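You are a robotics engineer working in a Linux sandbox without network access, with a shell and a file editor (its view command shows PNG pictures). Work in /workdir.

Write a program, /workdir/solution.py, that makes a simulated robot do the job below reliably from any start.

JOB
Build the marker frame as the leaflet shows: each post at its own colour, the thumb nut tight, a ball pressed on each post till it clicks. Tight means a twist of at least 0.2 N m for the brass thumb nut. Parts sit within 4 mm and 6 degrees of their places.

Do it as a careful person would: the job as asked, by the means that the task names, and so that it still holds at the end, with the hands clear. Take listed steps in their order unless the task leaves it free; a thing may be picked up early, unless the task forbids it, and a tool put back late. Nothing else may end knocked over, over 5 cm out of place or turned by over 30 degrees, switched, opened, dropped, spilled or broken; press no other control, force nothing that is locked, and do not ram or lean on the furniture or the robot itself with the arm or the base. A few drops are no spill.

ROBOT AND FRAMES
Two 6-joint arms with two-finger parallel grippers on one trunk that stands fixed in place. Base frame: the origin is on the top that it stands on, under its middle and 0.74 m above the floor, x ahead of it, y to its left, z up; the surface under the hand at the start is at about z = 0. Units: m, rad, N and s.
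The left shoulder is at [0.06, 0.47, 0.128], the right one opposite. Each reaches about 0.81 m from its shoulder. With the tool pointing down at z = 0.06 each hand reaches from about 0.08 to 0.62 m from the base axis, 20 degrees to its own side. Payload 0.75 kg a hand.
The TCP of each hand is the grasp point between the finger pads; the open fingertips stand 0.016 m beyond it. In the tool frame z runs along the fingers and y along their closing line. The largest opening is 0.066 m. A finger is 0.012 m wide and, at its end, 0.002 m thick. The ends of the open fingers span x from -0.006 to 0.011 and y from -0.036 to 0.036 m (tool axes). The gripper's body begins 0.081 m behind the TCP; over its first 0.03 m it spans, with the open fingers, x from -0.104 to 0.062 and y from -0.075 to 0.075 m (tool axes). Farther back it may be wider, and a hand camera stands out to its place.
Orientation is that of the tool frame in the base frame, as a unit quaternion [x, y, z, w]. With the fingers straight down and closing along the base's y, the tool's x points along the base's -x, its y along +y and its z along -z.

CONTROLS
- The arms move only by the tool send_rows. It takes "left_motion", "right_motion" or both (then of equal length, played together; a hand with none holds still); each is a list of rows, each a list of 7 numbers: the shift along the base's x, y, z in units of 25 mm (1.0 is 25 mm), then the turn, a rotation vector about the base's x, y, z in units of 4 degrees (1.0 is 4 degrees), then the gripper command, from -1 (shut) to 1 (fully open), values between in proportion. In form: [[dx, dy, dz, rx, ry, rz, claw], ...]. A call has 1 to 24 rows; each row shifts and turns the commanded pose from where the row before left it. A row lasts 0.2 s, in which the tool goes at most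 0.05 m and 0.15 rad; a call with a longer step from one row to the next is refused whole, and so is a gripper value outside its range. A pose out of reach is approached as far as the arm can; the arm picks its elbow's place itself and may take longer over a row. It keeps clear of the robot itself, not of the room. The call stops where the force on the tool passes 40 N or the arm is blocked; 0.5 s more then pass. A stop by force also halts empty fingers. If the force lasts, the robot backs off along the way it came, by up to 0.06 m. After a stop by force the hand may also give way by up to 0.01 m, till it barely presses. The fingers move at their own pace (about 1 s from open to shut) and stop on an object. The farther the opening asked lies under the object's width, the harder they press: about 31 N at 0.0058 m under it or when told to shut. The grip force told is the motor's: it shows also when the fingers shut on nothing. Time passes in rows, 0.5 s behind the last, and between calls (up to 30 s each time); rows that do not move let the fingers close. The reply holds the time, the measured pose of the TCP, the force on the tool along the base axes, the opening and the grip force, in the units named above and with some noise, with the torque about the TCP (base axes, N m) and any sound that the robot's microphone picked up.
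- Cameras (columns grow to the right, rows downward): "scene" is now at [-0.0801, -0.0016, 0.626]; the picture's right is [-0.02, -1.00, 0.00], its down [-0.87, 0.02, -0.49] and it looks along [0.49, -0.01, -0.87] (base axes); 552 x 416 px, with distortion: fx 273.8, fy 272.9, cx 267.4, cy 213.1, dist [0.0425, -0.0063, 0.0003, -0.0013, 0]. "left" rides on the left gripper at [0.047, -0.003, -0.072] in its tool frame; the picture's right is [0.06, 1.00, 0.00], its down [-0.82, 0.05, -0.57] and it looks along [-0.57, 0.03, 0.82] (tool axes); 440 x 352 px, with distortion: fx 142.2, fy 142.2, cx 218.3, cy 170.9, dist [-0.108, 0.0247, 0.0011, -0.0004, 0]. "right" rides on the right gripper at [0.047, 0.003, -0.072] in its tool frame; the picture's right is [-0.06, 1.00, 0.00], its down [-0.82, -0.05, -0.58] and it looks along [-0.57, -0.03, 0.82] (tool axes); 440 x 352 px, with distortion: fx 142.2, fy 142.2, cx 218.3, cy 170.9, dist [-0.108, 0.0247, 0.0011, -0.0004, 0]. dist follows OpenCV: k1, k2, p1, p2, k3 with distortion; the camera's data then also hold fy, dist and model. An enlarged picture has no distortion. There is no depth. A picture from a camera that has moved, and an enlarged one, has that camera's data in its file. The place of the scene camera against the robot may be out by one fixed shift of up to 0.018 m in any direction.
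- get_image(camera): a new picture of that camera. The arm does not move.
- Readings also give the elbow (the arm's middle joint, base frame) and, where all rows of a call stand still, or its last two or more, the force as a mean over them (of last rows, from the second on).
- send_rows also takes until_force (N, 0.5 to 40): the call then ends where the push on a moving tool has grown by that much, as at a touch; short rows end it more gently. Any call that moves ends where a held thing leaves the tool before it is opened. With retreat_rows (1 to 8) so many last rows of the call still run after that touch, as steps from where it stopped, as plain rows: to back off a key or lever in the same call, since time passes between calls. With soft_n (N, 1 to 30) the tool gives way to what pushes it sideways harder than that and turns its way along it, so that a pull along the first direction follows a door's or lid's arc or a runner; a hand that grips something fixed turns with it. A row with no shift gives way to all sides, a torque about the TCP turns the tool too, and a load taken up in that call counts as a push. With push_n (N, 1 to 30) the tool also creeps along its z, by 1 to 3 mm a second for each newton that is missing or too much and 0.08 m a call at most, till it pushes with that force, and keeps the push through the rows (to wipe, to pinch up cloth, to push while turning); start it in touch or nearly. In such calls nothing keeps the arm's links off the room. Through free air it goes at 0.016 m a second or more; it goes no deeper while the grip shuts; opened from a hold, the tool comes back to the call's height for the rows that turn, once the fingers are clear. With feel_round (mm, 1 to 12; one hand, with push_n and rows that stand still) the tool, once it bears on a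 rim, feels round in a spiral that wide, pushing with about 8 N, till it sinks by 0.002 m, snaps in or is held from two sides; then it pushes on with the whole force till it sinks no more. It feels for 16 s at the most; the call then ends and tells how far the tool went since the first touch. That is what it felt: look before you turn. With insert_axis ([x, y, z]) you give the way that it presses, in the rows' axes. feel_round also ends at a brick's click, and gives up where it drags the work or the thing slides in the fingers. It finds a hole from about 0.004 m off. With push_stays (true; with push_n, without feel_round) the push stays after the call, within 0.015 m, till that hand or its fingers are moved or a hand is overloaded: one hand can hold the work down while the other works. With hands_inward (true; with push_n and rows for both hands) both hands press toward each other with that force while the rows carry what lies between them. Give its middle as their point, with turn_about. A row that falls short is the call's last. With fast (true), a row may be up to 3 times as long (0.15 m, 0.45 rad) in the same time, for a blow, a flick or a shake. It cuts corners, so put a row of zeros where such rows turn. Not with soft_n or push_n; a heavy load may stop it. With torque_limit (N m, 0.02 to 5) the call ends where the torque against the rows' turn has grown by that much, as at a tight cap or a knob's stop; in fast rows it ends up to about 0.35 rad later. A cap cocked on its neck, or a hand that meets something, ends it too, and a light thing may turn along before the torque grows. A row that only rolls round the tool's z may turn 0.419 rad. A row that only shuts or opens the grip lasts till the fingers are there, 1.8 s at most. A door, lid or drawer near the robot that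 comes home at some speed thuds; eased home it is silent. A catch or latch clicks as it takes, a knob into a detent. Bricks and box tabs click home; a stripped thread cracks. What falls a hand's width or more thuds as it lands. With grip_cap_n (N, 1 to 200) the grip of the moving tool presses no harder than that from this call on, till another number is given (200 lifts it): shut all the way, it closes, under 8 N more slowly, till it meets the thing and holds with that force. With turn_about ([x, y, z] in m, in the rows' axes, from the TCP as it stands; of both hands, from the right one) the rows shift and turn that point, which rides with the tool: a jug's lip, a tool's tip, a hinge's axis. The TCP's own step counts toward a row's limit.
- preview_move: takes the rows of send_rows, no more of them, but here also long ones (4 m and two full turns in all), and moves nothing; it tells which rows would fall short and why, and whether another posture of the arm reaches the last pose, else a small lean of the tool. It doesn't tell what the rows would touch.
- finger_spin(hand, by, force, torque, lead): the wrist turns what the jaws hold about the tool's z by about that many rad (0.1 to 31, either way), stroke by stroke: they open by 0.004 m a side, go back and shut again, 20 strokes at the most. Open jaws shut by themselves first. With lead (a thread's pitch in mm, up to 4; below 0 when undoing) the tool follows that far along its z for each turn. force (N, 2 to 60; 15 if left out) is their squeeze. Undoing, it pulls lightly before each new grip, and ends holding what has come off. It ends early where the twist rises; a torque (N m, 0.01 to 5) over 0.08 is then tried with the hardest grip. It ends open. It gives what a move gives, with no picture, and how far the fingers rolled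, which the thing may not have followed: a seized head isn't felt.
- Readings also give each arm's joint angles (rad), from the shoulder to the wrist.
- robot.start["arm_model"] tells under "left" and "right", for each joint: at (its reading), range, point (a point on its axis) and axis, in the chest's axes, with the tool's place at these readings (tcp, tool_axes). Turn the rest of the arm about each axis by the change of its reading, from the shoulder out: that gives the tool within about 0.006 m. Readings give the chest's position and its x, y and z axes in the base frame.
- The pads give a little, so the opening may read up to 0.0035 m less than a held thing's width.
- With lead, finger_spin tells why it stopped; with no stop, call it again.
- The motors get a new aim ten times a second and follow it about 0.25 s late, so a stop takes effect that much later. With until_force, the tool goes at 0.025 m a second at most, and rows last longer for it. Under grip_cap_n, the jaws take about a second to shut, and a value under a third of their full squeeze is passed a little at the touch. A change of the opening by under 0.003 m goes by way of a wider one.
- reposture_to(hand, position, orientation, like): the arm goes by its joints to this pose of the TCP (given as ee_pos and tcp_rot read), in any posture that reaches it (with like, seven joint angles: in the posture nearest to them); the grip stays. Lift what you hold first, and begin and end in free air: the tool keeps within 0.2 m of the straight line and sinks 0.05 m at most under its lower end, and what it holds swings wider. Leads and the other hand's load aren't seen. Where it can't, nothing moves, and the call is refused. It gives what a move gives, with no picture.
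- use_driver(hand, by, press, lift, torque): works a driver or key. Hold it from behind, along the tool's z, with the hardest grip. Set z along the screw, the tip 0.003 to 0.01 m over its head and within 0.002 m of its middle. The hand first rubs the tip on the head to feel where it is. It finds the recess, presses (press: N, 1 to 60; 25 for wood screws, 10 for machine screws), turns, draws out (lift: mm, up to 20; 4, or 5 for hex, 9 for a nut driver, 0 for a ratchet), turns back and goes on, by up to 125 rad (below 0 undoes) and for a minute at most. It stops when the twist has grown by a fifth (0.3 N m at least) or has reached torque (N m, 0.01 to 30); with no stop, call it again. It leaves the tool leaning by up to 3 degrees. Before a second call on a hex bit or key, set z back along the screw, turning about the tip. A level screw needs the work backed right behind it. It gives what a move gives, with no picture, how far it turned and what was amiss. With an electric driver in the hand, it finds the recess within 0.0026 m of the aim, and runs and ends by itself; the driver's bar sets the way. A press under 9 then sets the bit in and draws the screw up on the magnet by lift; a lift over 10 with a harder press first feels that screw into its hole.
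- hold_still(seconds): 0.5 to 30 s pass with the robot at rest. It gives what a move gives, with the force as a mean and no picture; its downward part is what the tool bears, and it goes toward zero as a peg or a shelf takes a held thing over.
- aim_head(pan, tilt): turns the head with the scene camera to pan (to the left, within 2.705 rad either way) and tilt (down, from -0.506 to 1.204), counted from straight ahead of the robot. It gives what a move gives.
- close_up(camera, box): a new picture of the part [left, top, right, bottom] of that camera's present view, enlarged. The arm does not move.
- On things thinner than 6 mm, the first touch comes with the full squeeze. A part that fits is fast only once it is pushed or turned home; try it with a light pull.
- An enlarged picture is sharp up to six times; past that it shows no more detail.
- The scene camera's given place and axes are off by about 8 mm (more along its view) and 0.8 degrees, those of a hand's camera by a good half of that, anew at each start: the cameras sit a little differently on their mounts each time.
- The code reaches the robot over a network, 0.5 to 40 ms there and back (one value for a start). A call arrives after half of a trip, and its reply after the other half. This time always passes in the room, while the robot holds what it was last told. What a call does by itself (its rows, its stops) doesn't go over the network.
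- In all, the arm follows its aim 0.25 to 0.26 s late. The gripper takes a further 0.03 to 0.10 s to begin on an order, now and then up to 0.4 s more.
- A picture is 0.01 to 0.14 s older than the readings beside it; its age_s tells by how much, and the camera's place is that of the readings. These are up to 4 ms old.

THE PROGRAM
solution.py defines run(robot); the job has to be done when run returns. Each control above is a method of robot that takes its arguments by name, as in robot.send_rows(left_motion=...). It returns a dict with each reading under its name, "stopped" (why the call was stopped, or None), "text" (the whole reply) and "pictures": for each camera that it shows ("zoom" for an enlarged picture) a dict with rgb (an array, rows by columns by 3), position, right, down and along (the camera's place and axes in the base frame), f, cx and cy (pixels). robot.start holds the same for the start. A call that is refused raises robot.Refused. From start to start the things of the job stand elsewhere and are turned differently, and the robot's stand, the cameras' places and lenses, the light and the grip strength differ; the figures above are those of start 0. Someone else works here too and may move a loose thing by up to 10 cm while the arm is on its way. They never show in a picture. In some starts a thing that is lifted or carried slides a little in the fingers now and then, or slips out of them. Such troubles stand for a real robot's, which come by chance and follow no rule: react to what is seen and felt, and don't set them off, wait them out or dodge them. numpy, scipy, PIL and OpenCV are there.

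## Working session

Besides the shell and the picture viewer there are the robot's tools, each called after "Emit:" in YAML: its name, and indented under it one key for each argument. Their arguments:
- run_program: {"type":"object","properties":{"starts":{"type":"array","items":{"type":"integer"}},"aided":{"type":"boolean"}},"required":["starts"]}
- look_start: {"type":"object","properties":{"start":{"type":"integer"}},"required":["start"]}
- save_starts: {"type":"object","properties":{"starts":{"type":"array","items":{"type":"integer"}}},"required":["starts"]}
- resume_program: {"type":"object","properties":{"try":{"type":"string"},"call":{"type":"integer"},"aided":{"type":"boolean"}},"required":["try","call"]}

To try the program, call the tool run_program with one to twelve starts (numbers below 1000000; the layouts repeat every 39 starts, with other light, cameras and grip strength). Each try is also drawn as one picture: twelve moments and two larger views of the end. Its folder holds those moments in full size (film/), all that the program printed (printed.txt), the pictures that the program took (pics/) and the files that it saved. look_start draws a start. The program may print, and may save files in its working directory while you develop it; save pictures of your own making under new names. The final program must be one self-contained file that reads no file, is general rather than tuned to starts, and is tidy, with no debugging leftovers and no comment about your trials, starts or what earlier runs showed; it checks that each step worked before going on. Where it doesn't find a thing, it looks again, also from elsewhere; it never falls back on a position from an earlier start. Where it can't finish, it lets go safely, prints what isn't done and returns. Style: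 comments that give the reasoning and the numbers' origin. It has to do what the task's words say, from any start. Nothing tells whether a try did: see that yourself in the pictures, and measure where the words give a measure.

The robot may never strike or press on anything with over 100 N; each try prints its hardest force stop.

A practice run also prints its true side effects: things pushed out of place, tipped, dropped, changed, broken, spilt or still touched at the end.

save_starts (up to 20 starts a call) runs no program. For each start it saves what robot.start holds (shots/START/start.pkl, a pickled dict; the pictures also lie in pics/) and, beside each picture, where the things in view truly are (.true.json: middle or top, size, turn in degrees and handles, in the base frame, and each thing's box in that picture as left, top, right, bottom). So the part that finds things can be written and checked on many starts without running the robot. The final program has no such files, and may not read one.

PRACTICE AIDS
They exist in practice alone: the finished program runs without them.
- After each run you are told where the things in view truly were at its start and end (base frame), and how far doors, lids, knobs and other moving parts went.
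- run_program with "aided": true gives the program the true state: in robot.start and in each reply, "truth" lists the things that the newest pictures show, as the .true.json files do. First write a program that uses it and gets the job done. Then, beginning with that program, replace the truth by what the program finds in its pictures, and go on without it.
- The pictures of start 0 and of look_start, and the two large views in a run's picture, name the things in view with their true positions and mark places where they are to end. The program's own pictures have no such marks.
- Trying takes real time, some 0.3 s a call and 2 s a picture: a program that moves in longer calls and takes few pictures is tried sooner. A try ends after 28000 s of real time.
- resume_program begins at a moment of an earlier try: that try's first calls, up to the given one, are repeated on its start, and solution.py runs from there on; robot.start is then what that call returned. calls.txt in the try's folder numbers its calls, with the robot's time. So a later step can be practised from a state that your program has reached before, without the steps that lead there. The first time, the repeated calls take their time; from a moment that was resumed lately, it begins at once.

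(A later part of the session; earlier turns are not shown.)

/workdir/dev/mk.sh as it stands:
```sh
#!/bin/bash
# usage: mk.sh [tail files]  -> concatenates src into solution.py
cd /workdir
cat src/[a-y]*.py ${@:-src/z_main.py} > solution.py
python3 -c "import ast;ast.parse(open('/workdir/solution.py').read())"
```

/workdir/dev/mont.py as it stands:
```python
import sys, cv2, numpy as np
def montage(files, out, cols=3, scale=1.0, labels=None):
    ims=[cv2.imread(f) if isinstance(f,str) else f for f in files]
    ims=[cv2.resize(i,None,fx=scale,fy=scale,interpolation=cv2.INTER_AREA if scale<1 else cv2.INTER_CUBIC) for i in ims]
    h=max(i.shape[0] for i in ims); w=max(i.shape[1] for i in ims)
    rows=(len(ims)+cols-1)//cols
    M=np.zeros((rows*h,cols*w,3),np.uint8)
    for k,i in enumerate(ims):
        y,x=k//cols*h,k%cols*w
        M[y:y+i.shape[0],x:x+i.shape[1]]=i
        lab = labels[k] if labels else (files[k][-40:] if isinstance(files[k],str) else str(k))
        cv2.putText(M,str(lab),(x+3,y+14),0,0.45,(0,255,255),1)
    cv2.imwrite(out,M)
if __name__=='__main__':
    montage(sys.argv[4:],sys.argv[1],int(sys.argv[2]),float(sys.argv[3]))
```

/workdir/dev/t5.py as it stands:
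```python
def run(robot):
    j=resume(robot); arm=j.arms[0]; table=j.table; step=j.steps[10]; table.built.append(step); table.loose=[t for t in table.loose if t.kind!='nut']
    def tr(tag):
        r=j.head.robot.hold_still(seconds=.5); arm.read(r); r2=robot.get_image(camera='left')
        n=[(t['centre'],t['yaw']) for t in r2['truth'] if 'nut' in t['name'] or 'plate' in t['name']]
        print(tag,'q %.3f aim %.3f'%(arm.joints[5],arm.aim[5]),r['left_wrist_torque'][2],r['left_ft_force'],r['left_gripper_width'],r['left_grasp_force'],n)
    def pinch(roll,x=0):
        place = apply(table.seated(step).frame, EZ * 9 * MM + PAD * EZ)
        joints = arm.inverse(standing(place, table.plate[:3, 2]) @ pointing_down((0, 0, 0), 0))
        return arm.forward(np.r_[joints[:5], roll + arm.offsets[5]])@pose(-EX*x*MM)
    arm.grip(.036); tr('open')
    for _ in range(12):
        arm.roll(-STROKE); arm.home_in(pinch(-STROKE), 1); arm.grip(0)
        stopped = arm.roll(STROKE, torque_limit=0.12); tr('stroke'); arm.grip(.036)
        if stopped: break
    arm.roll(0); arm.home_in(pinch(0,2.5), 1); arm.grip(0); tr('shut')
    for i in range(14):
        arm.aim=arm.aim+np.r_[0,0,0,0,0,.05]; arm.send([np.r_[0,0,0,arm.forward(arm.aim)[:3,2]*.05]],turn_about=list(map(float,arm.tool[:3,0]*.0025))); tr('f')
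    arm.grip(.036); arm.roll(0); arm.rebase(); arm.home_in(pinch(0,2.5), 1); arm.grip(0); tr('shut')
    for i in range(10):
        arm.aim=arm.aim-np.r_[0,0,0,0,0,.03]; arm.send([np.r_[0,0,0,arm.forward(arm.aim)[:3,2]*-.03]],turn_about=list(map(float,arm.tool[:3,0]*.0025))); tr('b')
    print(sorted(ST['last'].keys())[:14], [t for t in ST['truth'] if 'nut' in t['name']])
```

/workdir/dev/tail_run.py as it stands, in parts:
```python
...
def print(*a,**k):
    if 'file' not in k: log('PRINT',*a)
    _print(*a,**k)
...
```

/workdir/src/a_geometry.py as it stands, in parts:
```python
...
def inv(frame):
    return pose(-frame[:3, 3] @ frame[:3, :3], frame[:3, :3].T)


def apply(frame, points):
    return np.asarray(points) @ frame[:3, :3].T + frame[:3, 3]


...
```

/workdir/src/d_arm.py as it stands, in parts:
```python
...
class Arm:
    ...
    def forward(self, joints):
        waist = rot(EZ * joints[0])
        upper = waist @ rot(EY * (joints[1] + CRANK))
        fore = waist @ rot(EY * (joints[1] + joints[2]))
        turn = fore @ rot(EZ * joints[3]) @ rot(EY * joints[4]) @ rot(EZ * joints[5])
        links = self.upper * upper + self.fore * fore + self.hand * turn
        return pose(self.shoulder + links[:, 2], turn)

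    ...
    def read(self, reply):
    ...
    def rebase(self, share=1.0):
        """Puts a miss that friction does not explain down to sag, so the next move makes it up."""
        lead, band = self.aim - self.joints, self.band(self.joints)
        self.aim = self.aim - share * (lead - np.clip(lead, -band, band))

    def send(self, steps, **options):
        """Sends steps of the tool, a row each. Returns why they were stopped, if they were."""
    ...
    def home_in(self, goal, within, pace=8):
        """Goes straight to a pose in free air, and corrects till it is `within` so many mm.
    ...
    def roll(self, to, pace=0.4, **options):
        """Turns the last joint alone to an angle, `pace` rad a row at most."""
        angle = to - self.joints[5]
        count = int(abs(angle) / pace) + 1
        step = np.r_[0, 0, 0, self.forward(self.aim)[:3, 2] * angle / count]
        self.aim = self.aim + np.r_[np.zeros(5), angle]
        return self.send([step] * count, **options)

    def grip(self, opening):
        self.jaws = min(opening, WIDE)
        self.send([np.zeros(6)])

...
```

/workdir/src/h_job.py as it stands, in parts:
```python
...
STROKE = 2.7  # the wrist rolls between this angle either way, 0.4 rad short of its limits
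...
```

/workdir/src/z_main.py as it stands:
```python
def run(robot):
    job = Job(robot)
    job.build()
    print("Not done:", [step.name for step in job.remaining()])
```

```bash
cd /workdir && head -20 runs/016_start2/printed.txt | cut -c1-140; grep torque_limit runs/016_start2/log.txt | cut -c1-170
```

```text
open q 0.053 aim 0.054 -0.04 [-0.4, 0.6, 2.3] 0.0359 0.1 [([0.286, 0.047, 0.055], -95.0), ([0.286, 0.047, 0.109], -87.0)]
stroke q 2.684 aim 2.701 0.02 [6.9, -13.4, -2.0] 0.0244 23.7 [([0.286, 0.047, 0.055], -95.0), ([0.286, 0.047, 0.108], -23.0)]
stroke q 2.686 aim 2.703 0.05 [1.3, -3.9, 3.2] 0.0244 23.8 [([0.286, 0.047, 0.055], -95.0), ([0.286, 0.047, 0.107], 37.0)]
stroke q 2.685 aim 2.704 0.0 [4.4, -10.2, 1.9] 0.0244 23.8 [([0.286, 0.047, 0.055], -95.0), ([0.286, 0.047, 0.107], 100.0)]
stroke q 2.680 aim 2.705 0.02 [3.2, -6.2, 6.4] 0.0244 23.6 [([0.286, 0.047, 0.055], -95.0), ([0.286, 0.047, 0.106], 158.0)]
stroke q 2.679 aim 2.702 0.01 [4.6, -10.4, 1.6] 0.0244 24.1 [([0.286, 0.047, 0.055], -95.0), ([0.286, 0.047, 0.105], -141.0)]
stroke q 2.680 aim 2.700 0.0 [2.2, -3.3, 6.2] 0.0244 24.1 [([0.286, 0.047, 0.055], -95.0), ([0.286, 0.047, 0.104], -82.0)]
stroke q 2.682 aim 2.699 0.0 [0.9, -2.7, 5.4] 0.0244 23.9 [([0.286, 0.047, 0.055], -95.0), ([0.286, 0.047, 0.103], -21.0)]
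stroke q -1.048 aim -1.043 -0.1 [1.6, -3.1, 7.0] 0.0244 24.1 [([0.286, 0.047, 0.055], -95.0), ([0.286, 0.047, 0.103], -105.0)]
shut q -0.003 aim -0.001 0.0 [3.4, -6.8, -0.2] 0.0244 24.5 [([0.286, 0.047, 0.055], -95.0), ([0.286, 0.047, 0.103], -105.0)]
f q 0.023 aim 0.049 0.22 [2.8, -4.9, -0.4] 0.0244 24.1 [([0.286, 0.047, 0.055], -95.0), ([0.286, 0.047, 0.103], -106.0)]
f q 0.068 aim 0.099 0.26 [0.8, -2.9, -1.4] 0.0244 23.7 [([0.286, 0.047, 0.055], -95.0), ([0.286, 0.047, 0.103], -106.0)]
f q 0.122 aim 0.149 0.19 [2.6, -5.8, -1.1] 0.0248 24.5 [([0.286, 0.047, 0.055], -95.0), ([0.286, 0.047, 0.103], -107.0)]
f q 0.179 aim 0.199 0.16 [0.9, -3.0, -0.8] 0.0248 23.9 [([0.286, 0.047, 0.055], -95.0), ([0.286, 0.047, 0.103], -107.0)]
f q 0.231 aim 0.249 0.17 [2.5, -3.6, -1.0] 0.0252 24.1 [([0.286, 0.047, 0.055], -95.0), ([0.286, 0.047, 0.103], -107.0)]
f q 0.284 aim 0.299 0.1 [1.6, -3.1, -1.2] 0.0252 24.1 [([0.286, 0.047, 0.055], -95.0), ([0.286, 0.047, 0.103], -108.0)]
f q 0.338 aim 0.349 0.1 [2.9, -4.4, -0.4] 0.0252 23.9 [([0.286, 0.047, 0.055], -95.0), ([0.286, 0.047, 0.103], -108.0)]
f q 0.395 aim 0.399 0.05 [2.6, -5.2, -0.7] 0.0248 24.0 [([0.286, 0.047, 0.055], -95.0), ([0.286, 0.047, 0.103], -108.0)]
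f q 0.443 aim 0.449 0.04 [2.7, -4.3, -0.7] 0.0248 23.9 [([0.286, 0.047, 0.055], -95.0), ([0.286, 0.047, 0.103], -108.0)]
f q 0.495 aim 0.499 0.07 [0.3, -0.7, -2.2] 0.0244 24.1 [([0.286, 0.047, 0.055], -95.0), ([0.286, 0.047, 0.103], -108.0)]
 891 #11  {'torque_limit': 0.12} F [8.1, -14.1, -1.1] T [0.24, -0.02, 0.04] w 0.0244 []
 902 #17  {'torque_limit': 0.12} F [3.1, -6.7, 6.3] T [0.22, 0.07, 0.03] w 0.0244 []
 914 #24  {'torque_limit': 0.12} F [5.2, -9.1, 2.3] T [0.27, 0.04, 0.03] w 0.0244 []
 927 #32  {'torque_limit': 0.12} F [2.4, -5.5, 6.8] T [0.25, 0.06, 0.03] w 0.0244 []
 940 #40  {'torque_limit': 0.12} F [4.7, -9.6, 1.2] T [0.28, 0.07, 0.04] w 0.0244 []
 953 #49  {'torque_limit': 0.12} F [1.8, -3.8, 7.0] T [0.27, 0.08, 0.01] w 0.0244 []
 968 #60  {'torque_limit': 0.12} F [1.9, -3.6, 4.8] T [0.19, 0.08, 0.02] w 0.0244 []
 978 #66  {'torque_limit': 0.12} F [0.8, -0.9, 6.7] T [0.15, 0.16, -0.1] w 0.0244 ['stopped in row 6 (left hand): the torque grew by the amount asked; the commanded pose 
```

```bash
cd /workdir && python3 - <<'E'
s=open('dev/t5.py').read()
i=s.index("    arm.roll(0); arm.home_in(pinch(0,2.5), 1); arm.grip(0); tr('shut')")
s=s[:i].replace("tr('stroke'); ","")+'''    tr('first')
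    def regrip(x=2.5,roll=0): arm.grip(.036); arm.roll(roll); arm.rebase(); arm.home_in(pinch(roll,x), 1); arm.grip(0)
    def tw(a,n,**k):
        arm.aim=arm.aim+np.r_[0,0,0,0,0,a*n]; return arm.send([np.r_[0,0,0,arm.forward(arm.aim)[:3,2]*a]]*n,**k)
    def undo(): regrip(); tw(-.05,5); tr('undo')
    regrip(); tw(.4,2); tr('fast'); regrip(); tw(.4,2); tr('fast'); undo()
    regrip(); tw(.12,6); tr('med'); regrip(); tw(.12,6); tr('med'); undo()
    regrip(); print(tw(.03,24,torque_limit=.22)); tr('slow'); regrip(); print(tw(.03,24,torque_limit=.3)); tr('slow'); undo()
    regrip(); r=arm.read(j.head.robot.finger_spin(hand='left',by=1.5,torque=.5,force=60)); print(r['text'].split('\\n')[-3:]); arm.aim=arm.joints; tr('spin')
'''
open('dev/t6.py','w').write(s)
E
dev/mk.sh dev/hook.py dev/_snap.py dev/t6.py
```

```text
(no output)
```

Emit:
resume_program:
  try: "014_start2"
  call: 832
  aided: true

```text
start 2: the program ran to its end; ended at 1053 s after 135 calls; force stops 0; side effects: none; picture: runs/017_start2/film.png
truly, at the start (base frame, m): marker plate middle [0.286, 0.047, 0.055], turned -95.0 degrees; bubble level middle [0.363, 0.238, 0.009], turned -103.0 degrees; cross bar middle [0.419, -0.196, 0.015], turned -72.0 degrees; medium blue post middle [0.19, 0.303, 0.04], turned -80.0 degrees; short yellow post middle [0.182, 0.347, 0.03], turned -80.0 degrees; long red post middle [0.286, 0.275, 0.05], turned -80.0 degrees; medium blue post middle [0.278, 0.319, 0.04], turned -80.0 degrees; short yellow post middle [0.198, 0.259, 0.03], turned -80.0 degrees; long red post middle [0.27, 0.363, 0.05], turned -80.0 degrees; brass thumb nut middle [0.195, -0.327, 0.013], turned 175.0 degrees; marker ball middle [0.105, 0.026, 0.015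], turned 20.0 degrees; marker ball middle [0.065, -0.156, 0.015], turned 115.0 degrees; marker ball middle [0.099, -0.27, 0.015], turned -152.0 degrees; marker ball middle [0.27, -0.132, 0.025], turned -93.0 degrees; marker ball middle [0.267, -0.182, 0.025], turned -93.0 degrees; marker ball middle [0.264, -0.232, 0.025], turned -93.0 degrees
truly, at the end (base frame, m): marker plate middle [0.286, 0.047, 0.055], turned -96.0 degrees; bubble level middle [0.28, -0.015, 0.023], turned -169.0 degrees; cross bar middle [0.285, 0.028, 0.099], turned -92.0 degrees; medium blue post middle [0.245, 0.126, 0.05], turned -56.0 degrees; short yellow post middle [0.18, 0.349, 0.03], turned -80.0 degrees; long red post middle [0.34, 0.117, 0.06], turned -81.0 degrees; medium blue post middle [0.333, 0.042, 0.05], turned -20.0 degrees; short yellow post middle [0.23, -0.023, 0.04], turned -82.0 degrees; long red post middle [0.268, 0.365, 0.05], turned -80.0 degrees; brass thumb nut middle [0.286, 0.047, 0.103], turned -125.0 degrees; marker ball middle [0.34, 0.117, 0.114], turned 45.0 degrees; marker ball middle [0.065, -0.156, 0.015], turned 115.0 degrees; marker ball middle [0.099, -0.27, 0.015], turned -152.0 degrees; marker ball middle [0.333, 0.042, 0.094], turned -114.0 degrees; marker ball middle [0.23, -0.023, 0.074], turned -68.0 degrees; marker ball middle [0.245, 0.126, 0.094], turned -24.0 degrees
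open q 0.053 aim 0.054 -0.04 [-0.4, 0.6, 2.3] 0.0359 0.1 [([0.286, 0.047, 0.055], -95.0), ([0.286, 0.047, 0.109], -87.0)]
first q -0.785 aim -0.783 0.02 [-1.5, 2.9, -0.5] 0.0363 0.1 [([0.286, 0.047, 0.055], -96.0), ([0.286, 0.047, 0.103], -105.0)]
fast q 0.797 aim 0.800 0.15 [-6.3, 9.0, -0.2] 0.0244 24.3 [([0.286, 0.047, 0.055], -96.0), ([0.286, 0.047, 0.103], -123.0)]
fast q 0.798 aim 0.797 0.08 [-2.4, 1.8, -2.3] 0.0244 24.0 [([0.286, 0.047, 0.055], -96.0), ([0.286, 0.047, 0.103], -123.0)]
undo q -0.239 aim -0.251 -0.19 [-4.9, 8.3, -0.3] 0.0244 23.7 [([0.286, 0.047, 0.055], -96.0), ([0.286, 0.047, 0.103], -123.0)]
med q 0.730 aim 0.721 0.03 [-3.3, 6.2, 0.4] 0.0244 23.9 [([0.286, 0.047, 0.055], -96.0), ([0.286, 0.047, 0.103], -123.0)]
med q 0.721 aim 0.720 0.07 [-3.3, 4.9, 1.5] 0.0248 24.0 [([0.286, 0.047, 0.055], -96.0), ([0.286, 0.047, 0.103], -123.0)]
undo q -0.241 aim -0.252 -0.11 [6.0, -10.8, 0.6] 0.0244 24.1 [([0.286, 0.047, 0.055], -96.0), ([0.286, 0.047, 0.103], -123.0)]
stopped in row 13 (left hand): the torque grew by the amount asked; the commanded pose is now the measured one
slow q 0.333 aim 0.336 -0.04 [-2.4, 3.1, 0.2] 0.0244 23.9 [([0.286, 0.047, 0.055], -96.0), ([0.286, 0.047, 0.103], -123.0)]
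None
slow q 0.726 aim 0.720 0.03 [1.0, -3.4, -1.5] 0.0248 24.7 [([0.286, 0.047, 0.055], -96.0), ([0.286, 0.047, 0.103], -124.0)]
undo q -0.230 aim -0.245 -0.12 [1.2, -0.6, -1.9] 0.0244 23.6 [([0.286, 0.047, 0.055], -96.0), ([0.286, 0.047, 0.103], -124.0)]
['head pan, tilt: [0.084, 1.127]', 'fingers rolled: 1.501', 'strokes: 2']
spin q 1.499 aim 1.499 0.02 [2.5, -5.8, -0.2] 0.0392 0.0 [([0.286, 0.047, 0.055], -96.0), ([0.286, 0.047, 0.103], -125.0)]
```

```bash
cd /workdir
python3 - <<'E'
s=open('dev/t5.py').read()
i=s.index("    arm.grip(.036); tr('open')")
s=s[:i]+'''    def tr(tag):
        r2=robot.get_image(camera='left'); r=ST['last']
        print(tag,'tip %.1f'%(apply(inv(table.plate)@arm.tool,[0,0,.016])[2]*1000-96),r['left_ft_force'][2],[t['yaw'] for t in r2['truth'] if t['name'] in ('cross bar','marker plate','brass thumb nut')],end=' | ')
    arm.grip(.036); tr('open')
    for _ in range(12):
        arm.roll(-STROKE); tr('\\nback'); arm.home_in(pinch(-STROKE), 1); arm.grip(0)
        stopped = arm.roll(STROKE, torque_limit=0.12); tr('stroke'); arm.grip(.036)
        if stopped: break
'''
open('dev/t6.py','w').write(s)
E
dev/mk.sh dev/hook.py dev/_snap.py dev/t6.py
```

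```text
(no output)
```

Emit:
resume_program:
  try: "014_start2"
  call: 832
  aided: true

```text
start 2: the program ran to its end; ended at 903 s after 22 calls; force stops 0; side effects: none; picture: runs/018_start2/film.png
truly, at the start (base frame, m): marker plate middle [0.286, 0.047, 0.055], turned -95.0 degrees; bubble level middle [0.363, 0.238, 0.009], turned -103.0 degrees; cross bar middle [0.419, -0.196, 0.015], turned -72.0 degrees; medium blue post middle [0.19, 0.303, 0.04], turned -80.0 degrees; short yellow post middle [0.182, 0.347, 0.03], turned -80.0 degrees; long red post middle [0.286, 0.275, 0.05], turned -80.0 degrees; medium blue post middle [0.278, 0.319, 0.04], turned -80.0 degrees; short yellow post middle [0.198, 0.259, 0.03], turned -80.0 degrees; long red post middle [0.27, 0.363, 0.05], turned -80.0 degrees; brass thumb nut middle [0.195, -0.327, 0.013], turned 175.0 degrees; marker ball middle [0.105, 0.026, 0.015], turned 20.0 degrees; marker ball middle [0.065, -0.156, 0.015], turned 115.0 degrees; marker ball middle [0.099, -0.27, 0.015], turned -152.0 degrees; marker ball middle [0.27, -0.132, 0.025], turned -93.0 degrees; marker ball middle [0.267, -0.182, 0.025], turned -93.0 degrees; marker ball middle [0.264, -0.232, 0.025], turned -93.0 degrees
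truly, at the end (base frame, m): marker plate middle [0.285, 0.047, 0.055], turned -96.0 degrees; bubble level middle [0.28, -0.015, 0.023], turned -169.0 degrees; cross bar middle [0.283, 0.028, 0.099], turned -95.0 degrees; medium blue post middle [0.245, 0.126, 0.05], turned -56.0 degrees; short yellow post middle [0.18, 0.349, 0.03], turned -80.0 degrees; long red post middle [0.34, 0.117, 0.06], turned -81.0 degrees; medium blue post middle [0.333, 0.042, 0.05], turned -21.0 degrees; short yellow post middle [0.23, -0.023, 0.04], turned -82.0 degrees; long red post middle [0.268, 0.365, 0.05], turned -80.0 degrees; brass thumb nut middle [0.309, 0.037, 0.028], turned -168.0 degrees; marker ball middle [0.34, 0.117, 0.114], turned 45.0 degrees; marker ball middle [0.065, -0.156, 0.015], turned 115.0 degrees; marker ball middle [0.099, -0.27, 0.015], turned -152.0 degrees; marker ball middle [0.333, 0.042, 0.094], turned -115.0 degrees; marker ball middle [0.23, -0.023, 0.074], turned -68.0 degrees; marker ball middle [0.245, 0.126, 0.094], turned -24.0 degrees
open tip 8.3 2.1 [-95.0, -95.0, -87.0] | 
back tip 4.1 -1.5 [-95.0, -95.0, -87.0] | stroke tip 9.1 3.6 [-95.0, -95.0, -35.0] | 
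back tip 4.7 0.4 [-95.0, -95.0, -169.0] | stroke tip 4.2 -2.6 [-96.0, -95.0, -168.0] |
```

```bash
cd /workdir
cat > solution.py <<'E'
import numpy as np, cv2
def run(robot):
    def show(r,tag):
        t=robot.get_image(camera='scene')['truth']+robot.get_image(camera='left')['truth']
        print(tag,r['time'],r['left_ee_pos'],r['left_ft_force'],{(x['name'],*x['centre'],x['tilt']) for x in t if abs(x['centre'][0]-.33)<.02 and abs(x['centre'][1]-.167)<.02},[l for l in r['text'].split('\n') if 'heard' in l])
    r=robot.start; show(r,'s')
    for f in (8,14,20,1):
        r=robot.send_rows(left_motion=[[0,0,0,0,0,0,-1]]*(10 if f in(8,1) else 8),push_n=f,insert_axis=[0,0,-1]); show(r,f)
    for i in range(5):
        r=robot.send_rows(left_motion=[[0,0,.08,0,0,0,-1]]*2); show(r,'up')
E
```

```text
(no output)
```

Emit:
resume_program:
  try: "014_start9"
  call: 534
  aided: true

```text
start 9: the program ran to its end; ended at 563 s after 29 calls; force stops 0; side effects: mf ball4 is still touched; picture: runs/019_start9/film.png
truly, at the start (base frame, m): marker plate middle [0.321, 0.12, 0.055], turned -9.0 degrees; bubble level middle [0.247, 0.497, 0.009], turned 118.0 degrees; cross bar middle [0.388, -0.089, 0.023], turned 48.0 degrees; medium blue post middle [0.168, 0.36, 0.04], turned -95.0 degrees; short yellow post middle [0.172, 0.405, 0.03], turned -95.0 degrees; long red post middle [0.253, 0.307, 0.05], turned -95.0 degrees; medium blue post middle [0.257, 0.352, 0.04], turned -95.0 degrees; short yellow post middle [0.164, 0.315, 0.03], turned -95.0 degrees; long red post middle [0.261, 0.397, 0.05], turned -95.0 degrees; brass thumb nut middle [0.181, -0.262, 0.007], turned -124.0 degrees; marker ball middle [0.182, 0.083, 0.015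], turned 85.0 degrees; marker ball middle [0.114, -0.116, 0.015], turned -38.0 degrees; marker ball middle [0.228, -0.133, 0.025], turned -52.0 degrees; marker ball middle [0.298, -0.01, 0.025], turned -93.0 degrees; marker ball middle [0.296, -0.059, 0.025], turned -93.0 degrees; marker ball middle [0.293, -0.109, 0.025], turned -93.0 degrees
truly, at the end (base frame, m): marker plate middle [0.321, 0.12, 0.055], turned -9.0 degrees; bubble level middle [0.382, 0.111, 0.023], turned 109.0 degrees; cross bar middle [0.388, -0.089, 0.023], turned 48.0 degrees; medium blue post middle [0.239, 0.086, 0.05], turned -121.0 degrees; short yellow post middle [0.171, 0.406, 0.03], turned -95.0 degrees; long red post middle [0.255, 0.18, 0.06], turned -77.0 degrees; medium blue post middle [0.329, 0.168, 0.05], turned -115.0 degrees; short yellow post middle [0.387, 0.061, 0.04], turned 30.0 degrees; long red post middle [0.261, 0.397, 0.05], turned -95.0 degrees; brass thumb nut middle [0.181, -0.262, 0.007], turned -124.0 degrees; marker ball middle [0.182, 0.083, 0.015], turned 85.0 degrees; marker ball middle [0.114, -0.116, 0.015], turned -38.0 degrees; marker ball middle [0.227, -0.132, 0.025], turned -52.0 degrees; marker ball middle [0.255, 0.18, 0.114], turned -89.0 degrees; marker ball middle [0.327, 0.171, 0.104], turned -75.0 degrees; marker ball middle [0.293, -0.109, 0.025], turned -93.0 degrees
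s 548.6 [0.3334, 0.1663, 0.1128] [0.2, 0.3, 4.2] {('medium blue post', 0.33, 0.167, 0.05, 3), ('marker ball', 0.328, 0.168, 0.099, 25)} []
8 551.2 [0.3336, 0.1656, 0.1076] [1.7, -0.8, 10.0] {('medium blue post', 0.33, 0.166, 0.05, 5), ('marker ball', 0.329, 0.168, 0.094, 25)} []
14 553.3 [0.3339, 0.1657, 0.1073] [1.8, -1.8, 15.7] {('medium blue post', 0.33, 0.166, 0.05, 5), ('marker ball', 0.329, 0.168, 0.093, 25)} []
20 555.5 [0.3351, 0.1657, 0.1069] [0.5, 1.0, 24.1] {('medium blue post', 0.33, 0.165, 0.05, 6), ('marker ball', 0.33, 0.168, 0.093, 24)} []
1 558.0 [0.3328, 0.1679, 0.1081] [-2.8, 3.1, 4.2] {('medium blue post', 0.329, 0.166, 0.05, 3), ('marker ball', 0.328, 0.17, 0.094, 25)} []
up 558.9 [0.3325, 0.1681, 0.1084] [-5.4, 5.9, 0.0] {('medium blue post', 0.329, 0.166, 0.05, 3), ('marker ball', 0.328, 0.171, 0.094, 25)} []
up 559.9 [0.3334, 0.1677, 0.1122] [-5.7, 5.9, -1.9] {('marker ball', 0.328, 0.17, 0.098, 26), ('medium blue post', 0.329, 0.167, 0.05, 2)} []
up 560.8 [0.3324, 0.1679, 0.1135] [-4.1, 3.8, -1.2] {('medium blue post', 0.329, 0.168, 0.05, 0), ('marker ball', 0.328, 0.17, 0.1, 26)} []
up 561.7 [0.3324, 0.1683, 0.1158] [-3.3, 3.9, -2.7] {('medium blue post', 0.329, 0.168, 0.05, 0), ('marker ball', 0.327, 0.171, 0.102, 26)} []
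up 562.7 [0.3321, 0.1683, 0.1182] [-2.1, 2.4, -2.6] {('medium blue post', 0.329, 0.168, 0.05, 0), ('marker ball', 0.327, 0.171, 0.104, 26)} []
```

```bash
cd /workdir && grep -A12 "^ 513 #505  PLAN" runs/014_start9/log.txt | cut -c1-150; cd runs/014_start9; python3 ../../dev/mont.py ../../view/a.png 4 0.55 o102* o103* o104* o106*; cd ..; cat 014*/log.txt | grep -E "take (red|blue|yellow)" | awk '{print $4,$(NF-12),$(NF-11),$(NF-10),$(NF-9),$(NF-8)}' | head -0; ls 014_start9/pics | sed -n 100,104p; sed -n 95,104p 014_start9/calls.txt
```

```text
 513 #505  PLAN ball on the blue post at (0, 48) mm on the plate left cost 0.1 ball[298 -59  28] t1 lean 11 
 528 #511  take ball[297 -60  28] t1 sup 0.91 n 59 [-1.1 -0.5  0.2  0.   0.   0. ] o101
 533 #517  take ball[297 -60  28] t1 sup 0.93 n 143 [-0.   0.1 -0.  -0.1  0.2 -0. ] o102
 538 #523  same sup 0.84 n 76
 538 #523  check_hold ball[296 -59  50] t1 sup 0.81 n 74 [-0.1  0.   0.4 -0.5 -0.  -0. ] o103
 538 #523  held w 23.1 [ 0.8  0.   1.3 -0.1  0.1  0. ]
 544 #528  same sup 0.59 n 56
 544 #528  check_hold ball[330 168 123] t25 sup 0.72 n 58 [ -0.4   0.2   0.9 -15.9 -19.3   0.1] o104
 544 #528  sight_seat plate[323 120   0] t0 sup 0.88 n 562 [-0.2  0.   0.  -0.2 -0.  -0. ] o105
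 547 #532  same sup 0.78 n 60
 547 #532  check_hold ball[331 168 105] t24 sup 0.78 n 73 [ 0.1 -0.  -0.3 15.6 18.7 -0.1] o106
 547 #532  sight_seat plate[323 120   0] t0 sup 0.90 n 524 [ 0.2 -0.1 -0.5  0.1  0.   0. ] o107
 549 #534  mouth [ 0.3 -0.3  4.7 -0.1 -0.1  0. ] 3.1
097_zoom.png
098_zoom.json
098_zoom.png
099_zoom.json
099_zoom.png
95 100.6 s close_up
96 100.7 s close_up
97 100.7 s close_up
98 100.7 s close_up
99 100.7 s close_up
100 100.8 s close_up
101 100.8 s close_up
102 100.8 s close_up
103 109.4 s send_rows
104 110.1 s send_rows
```

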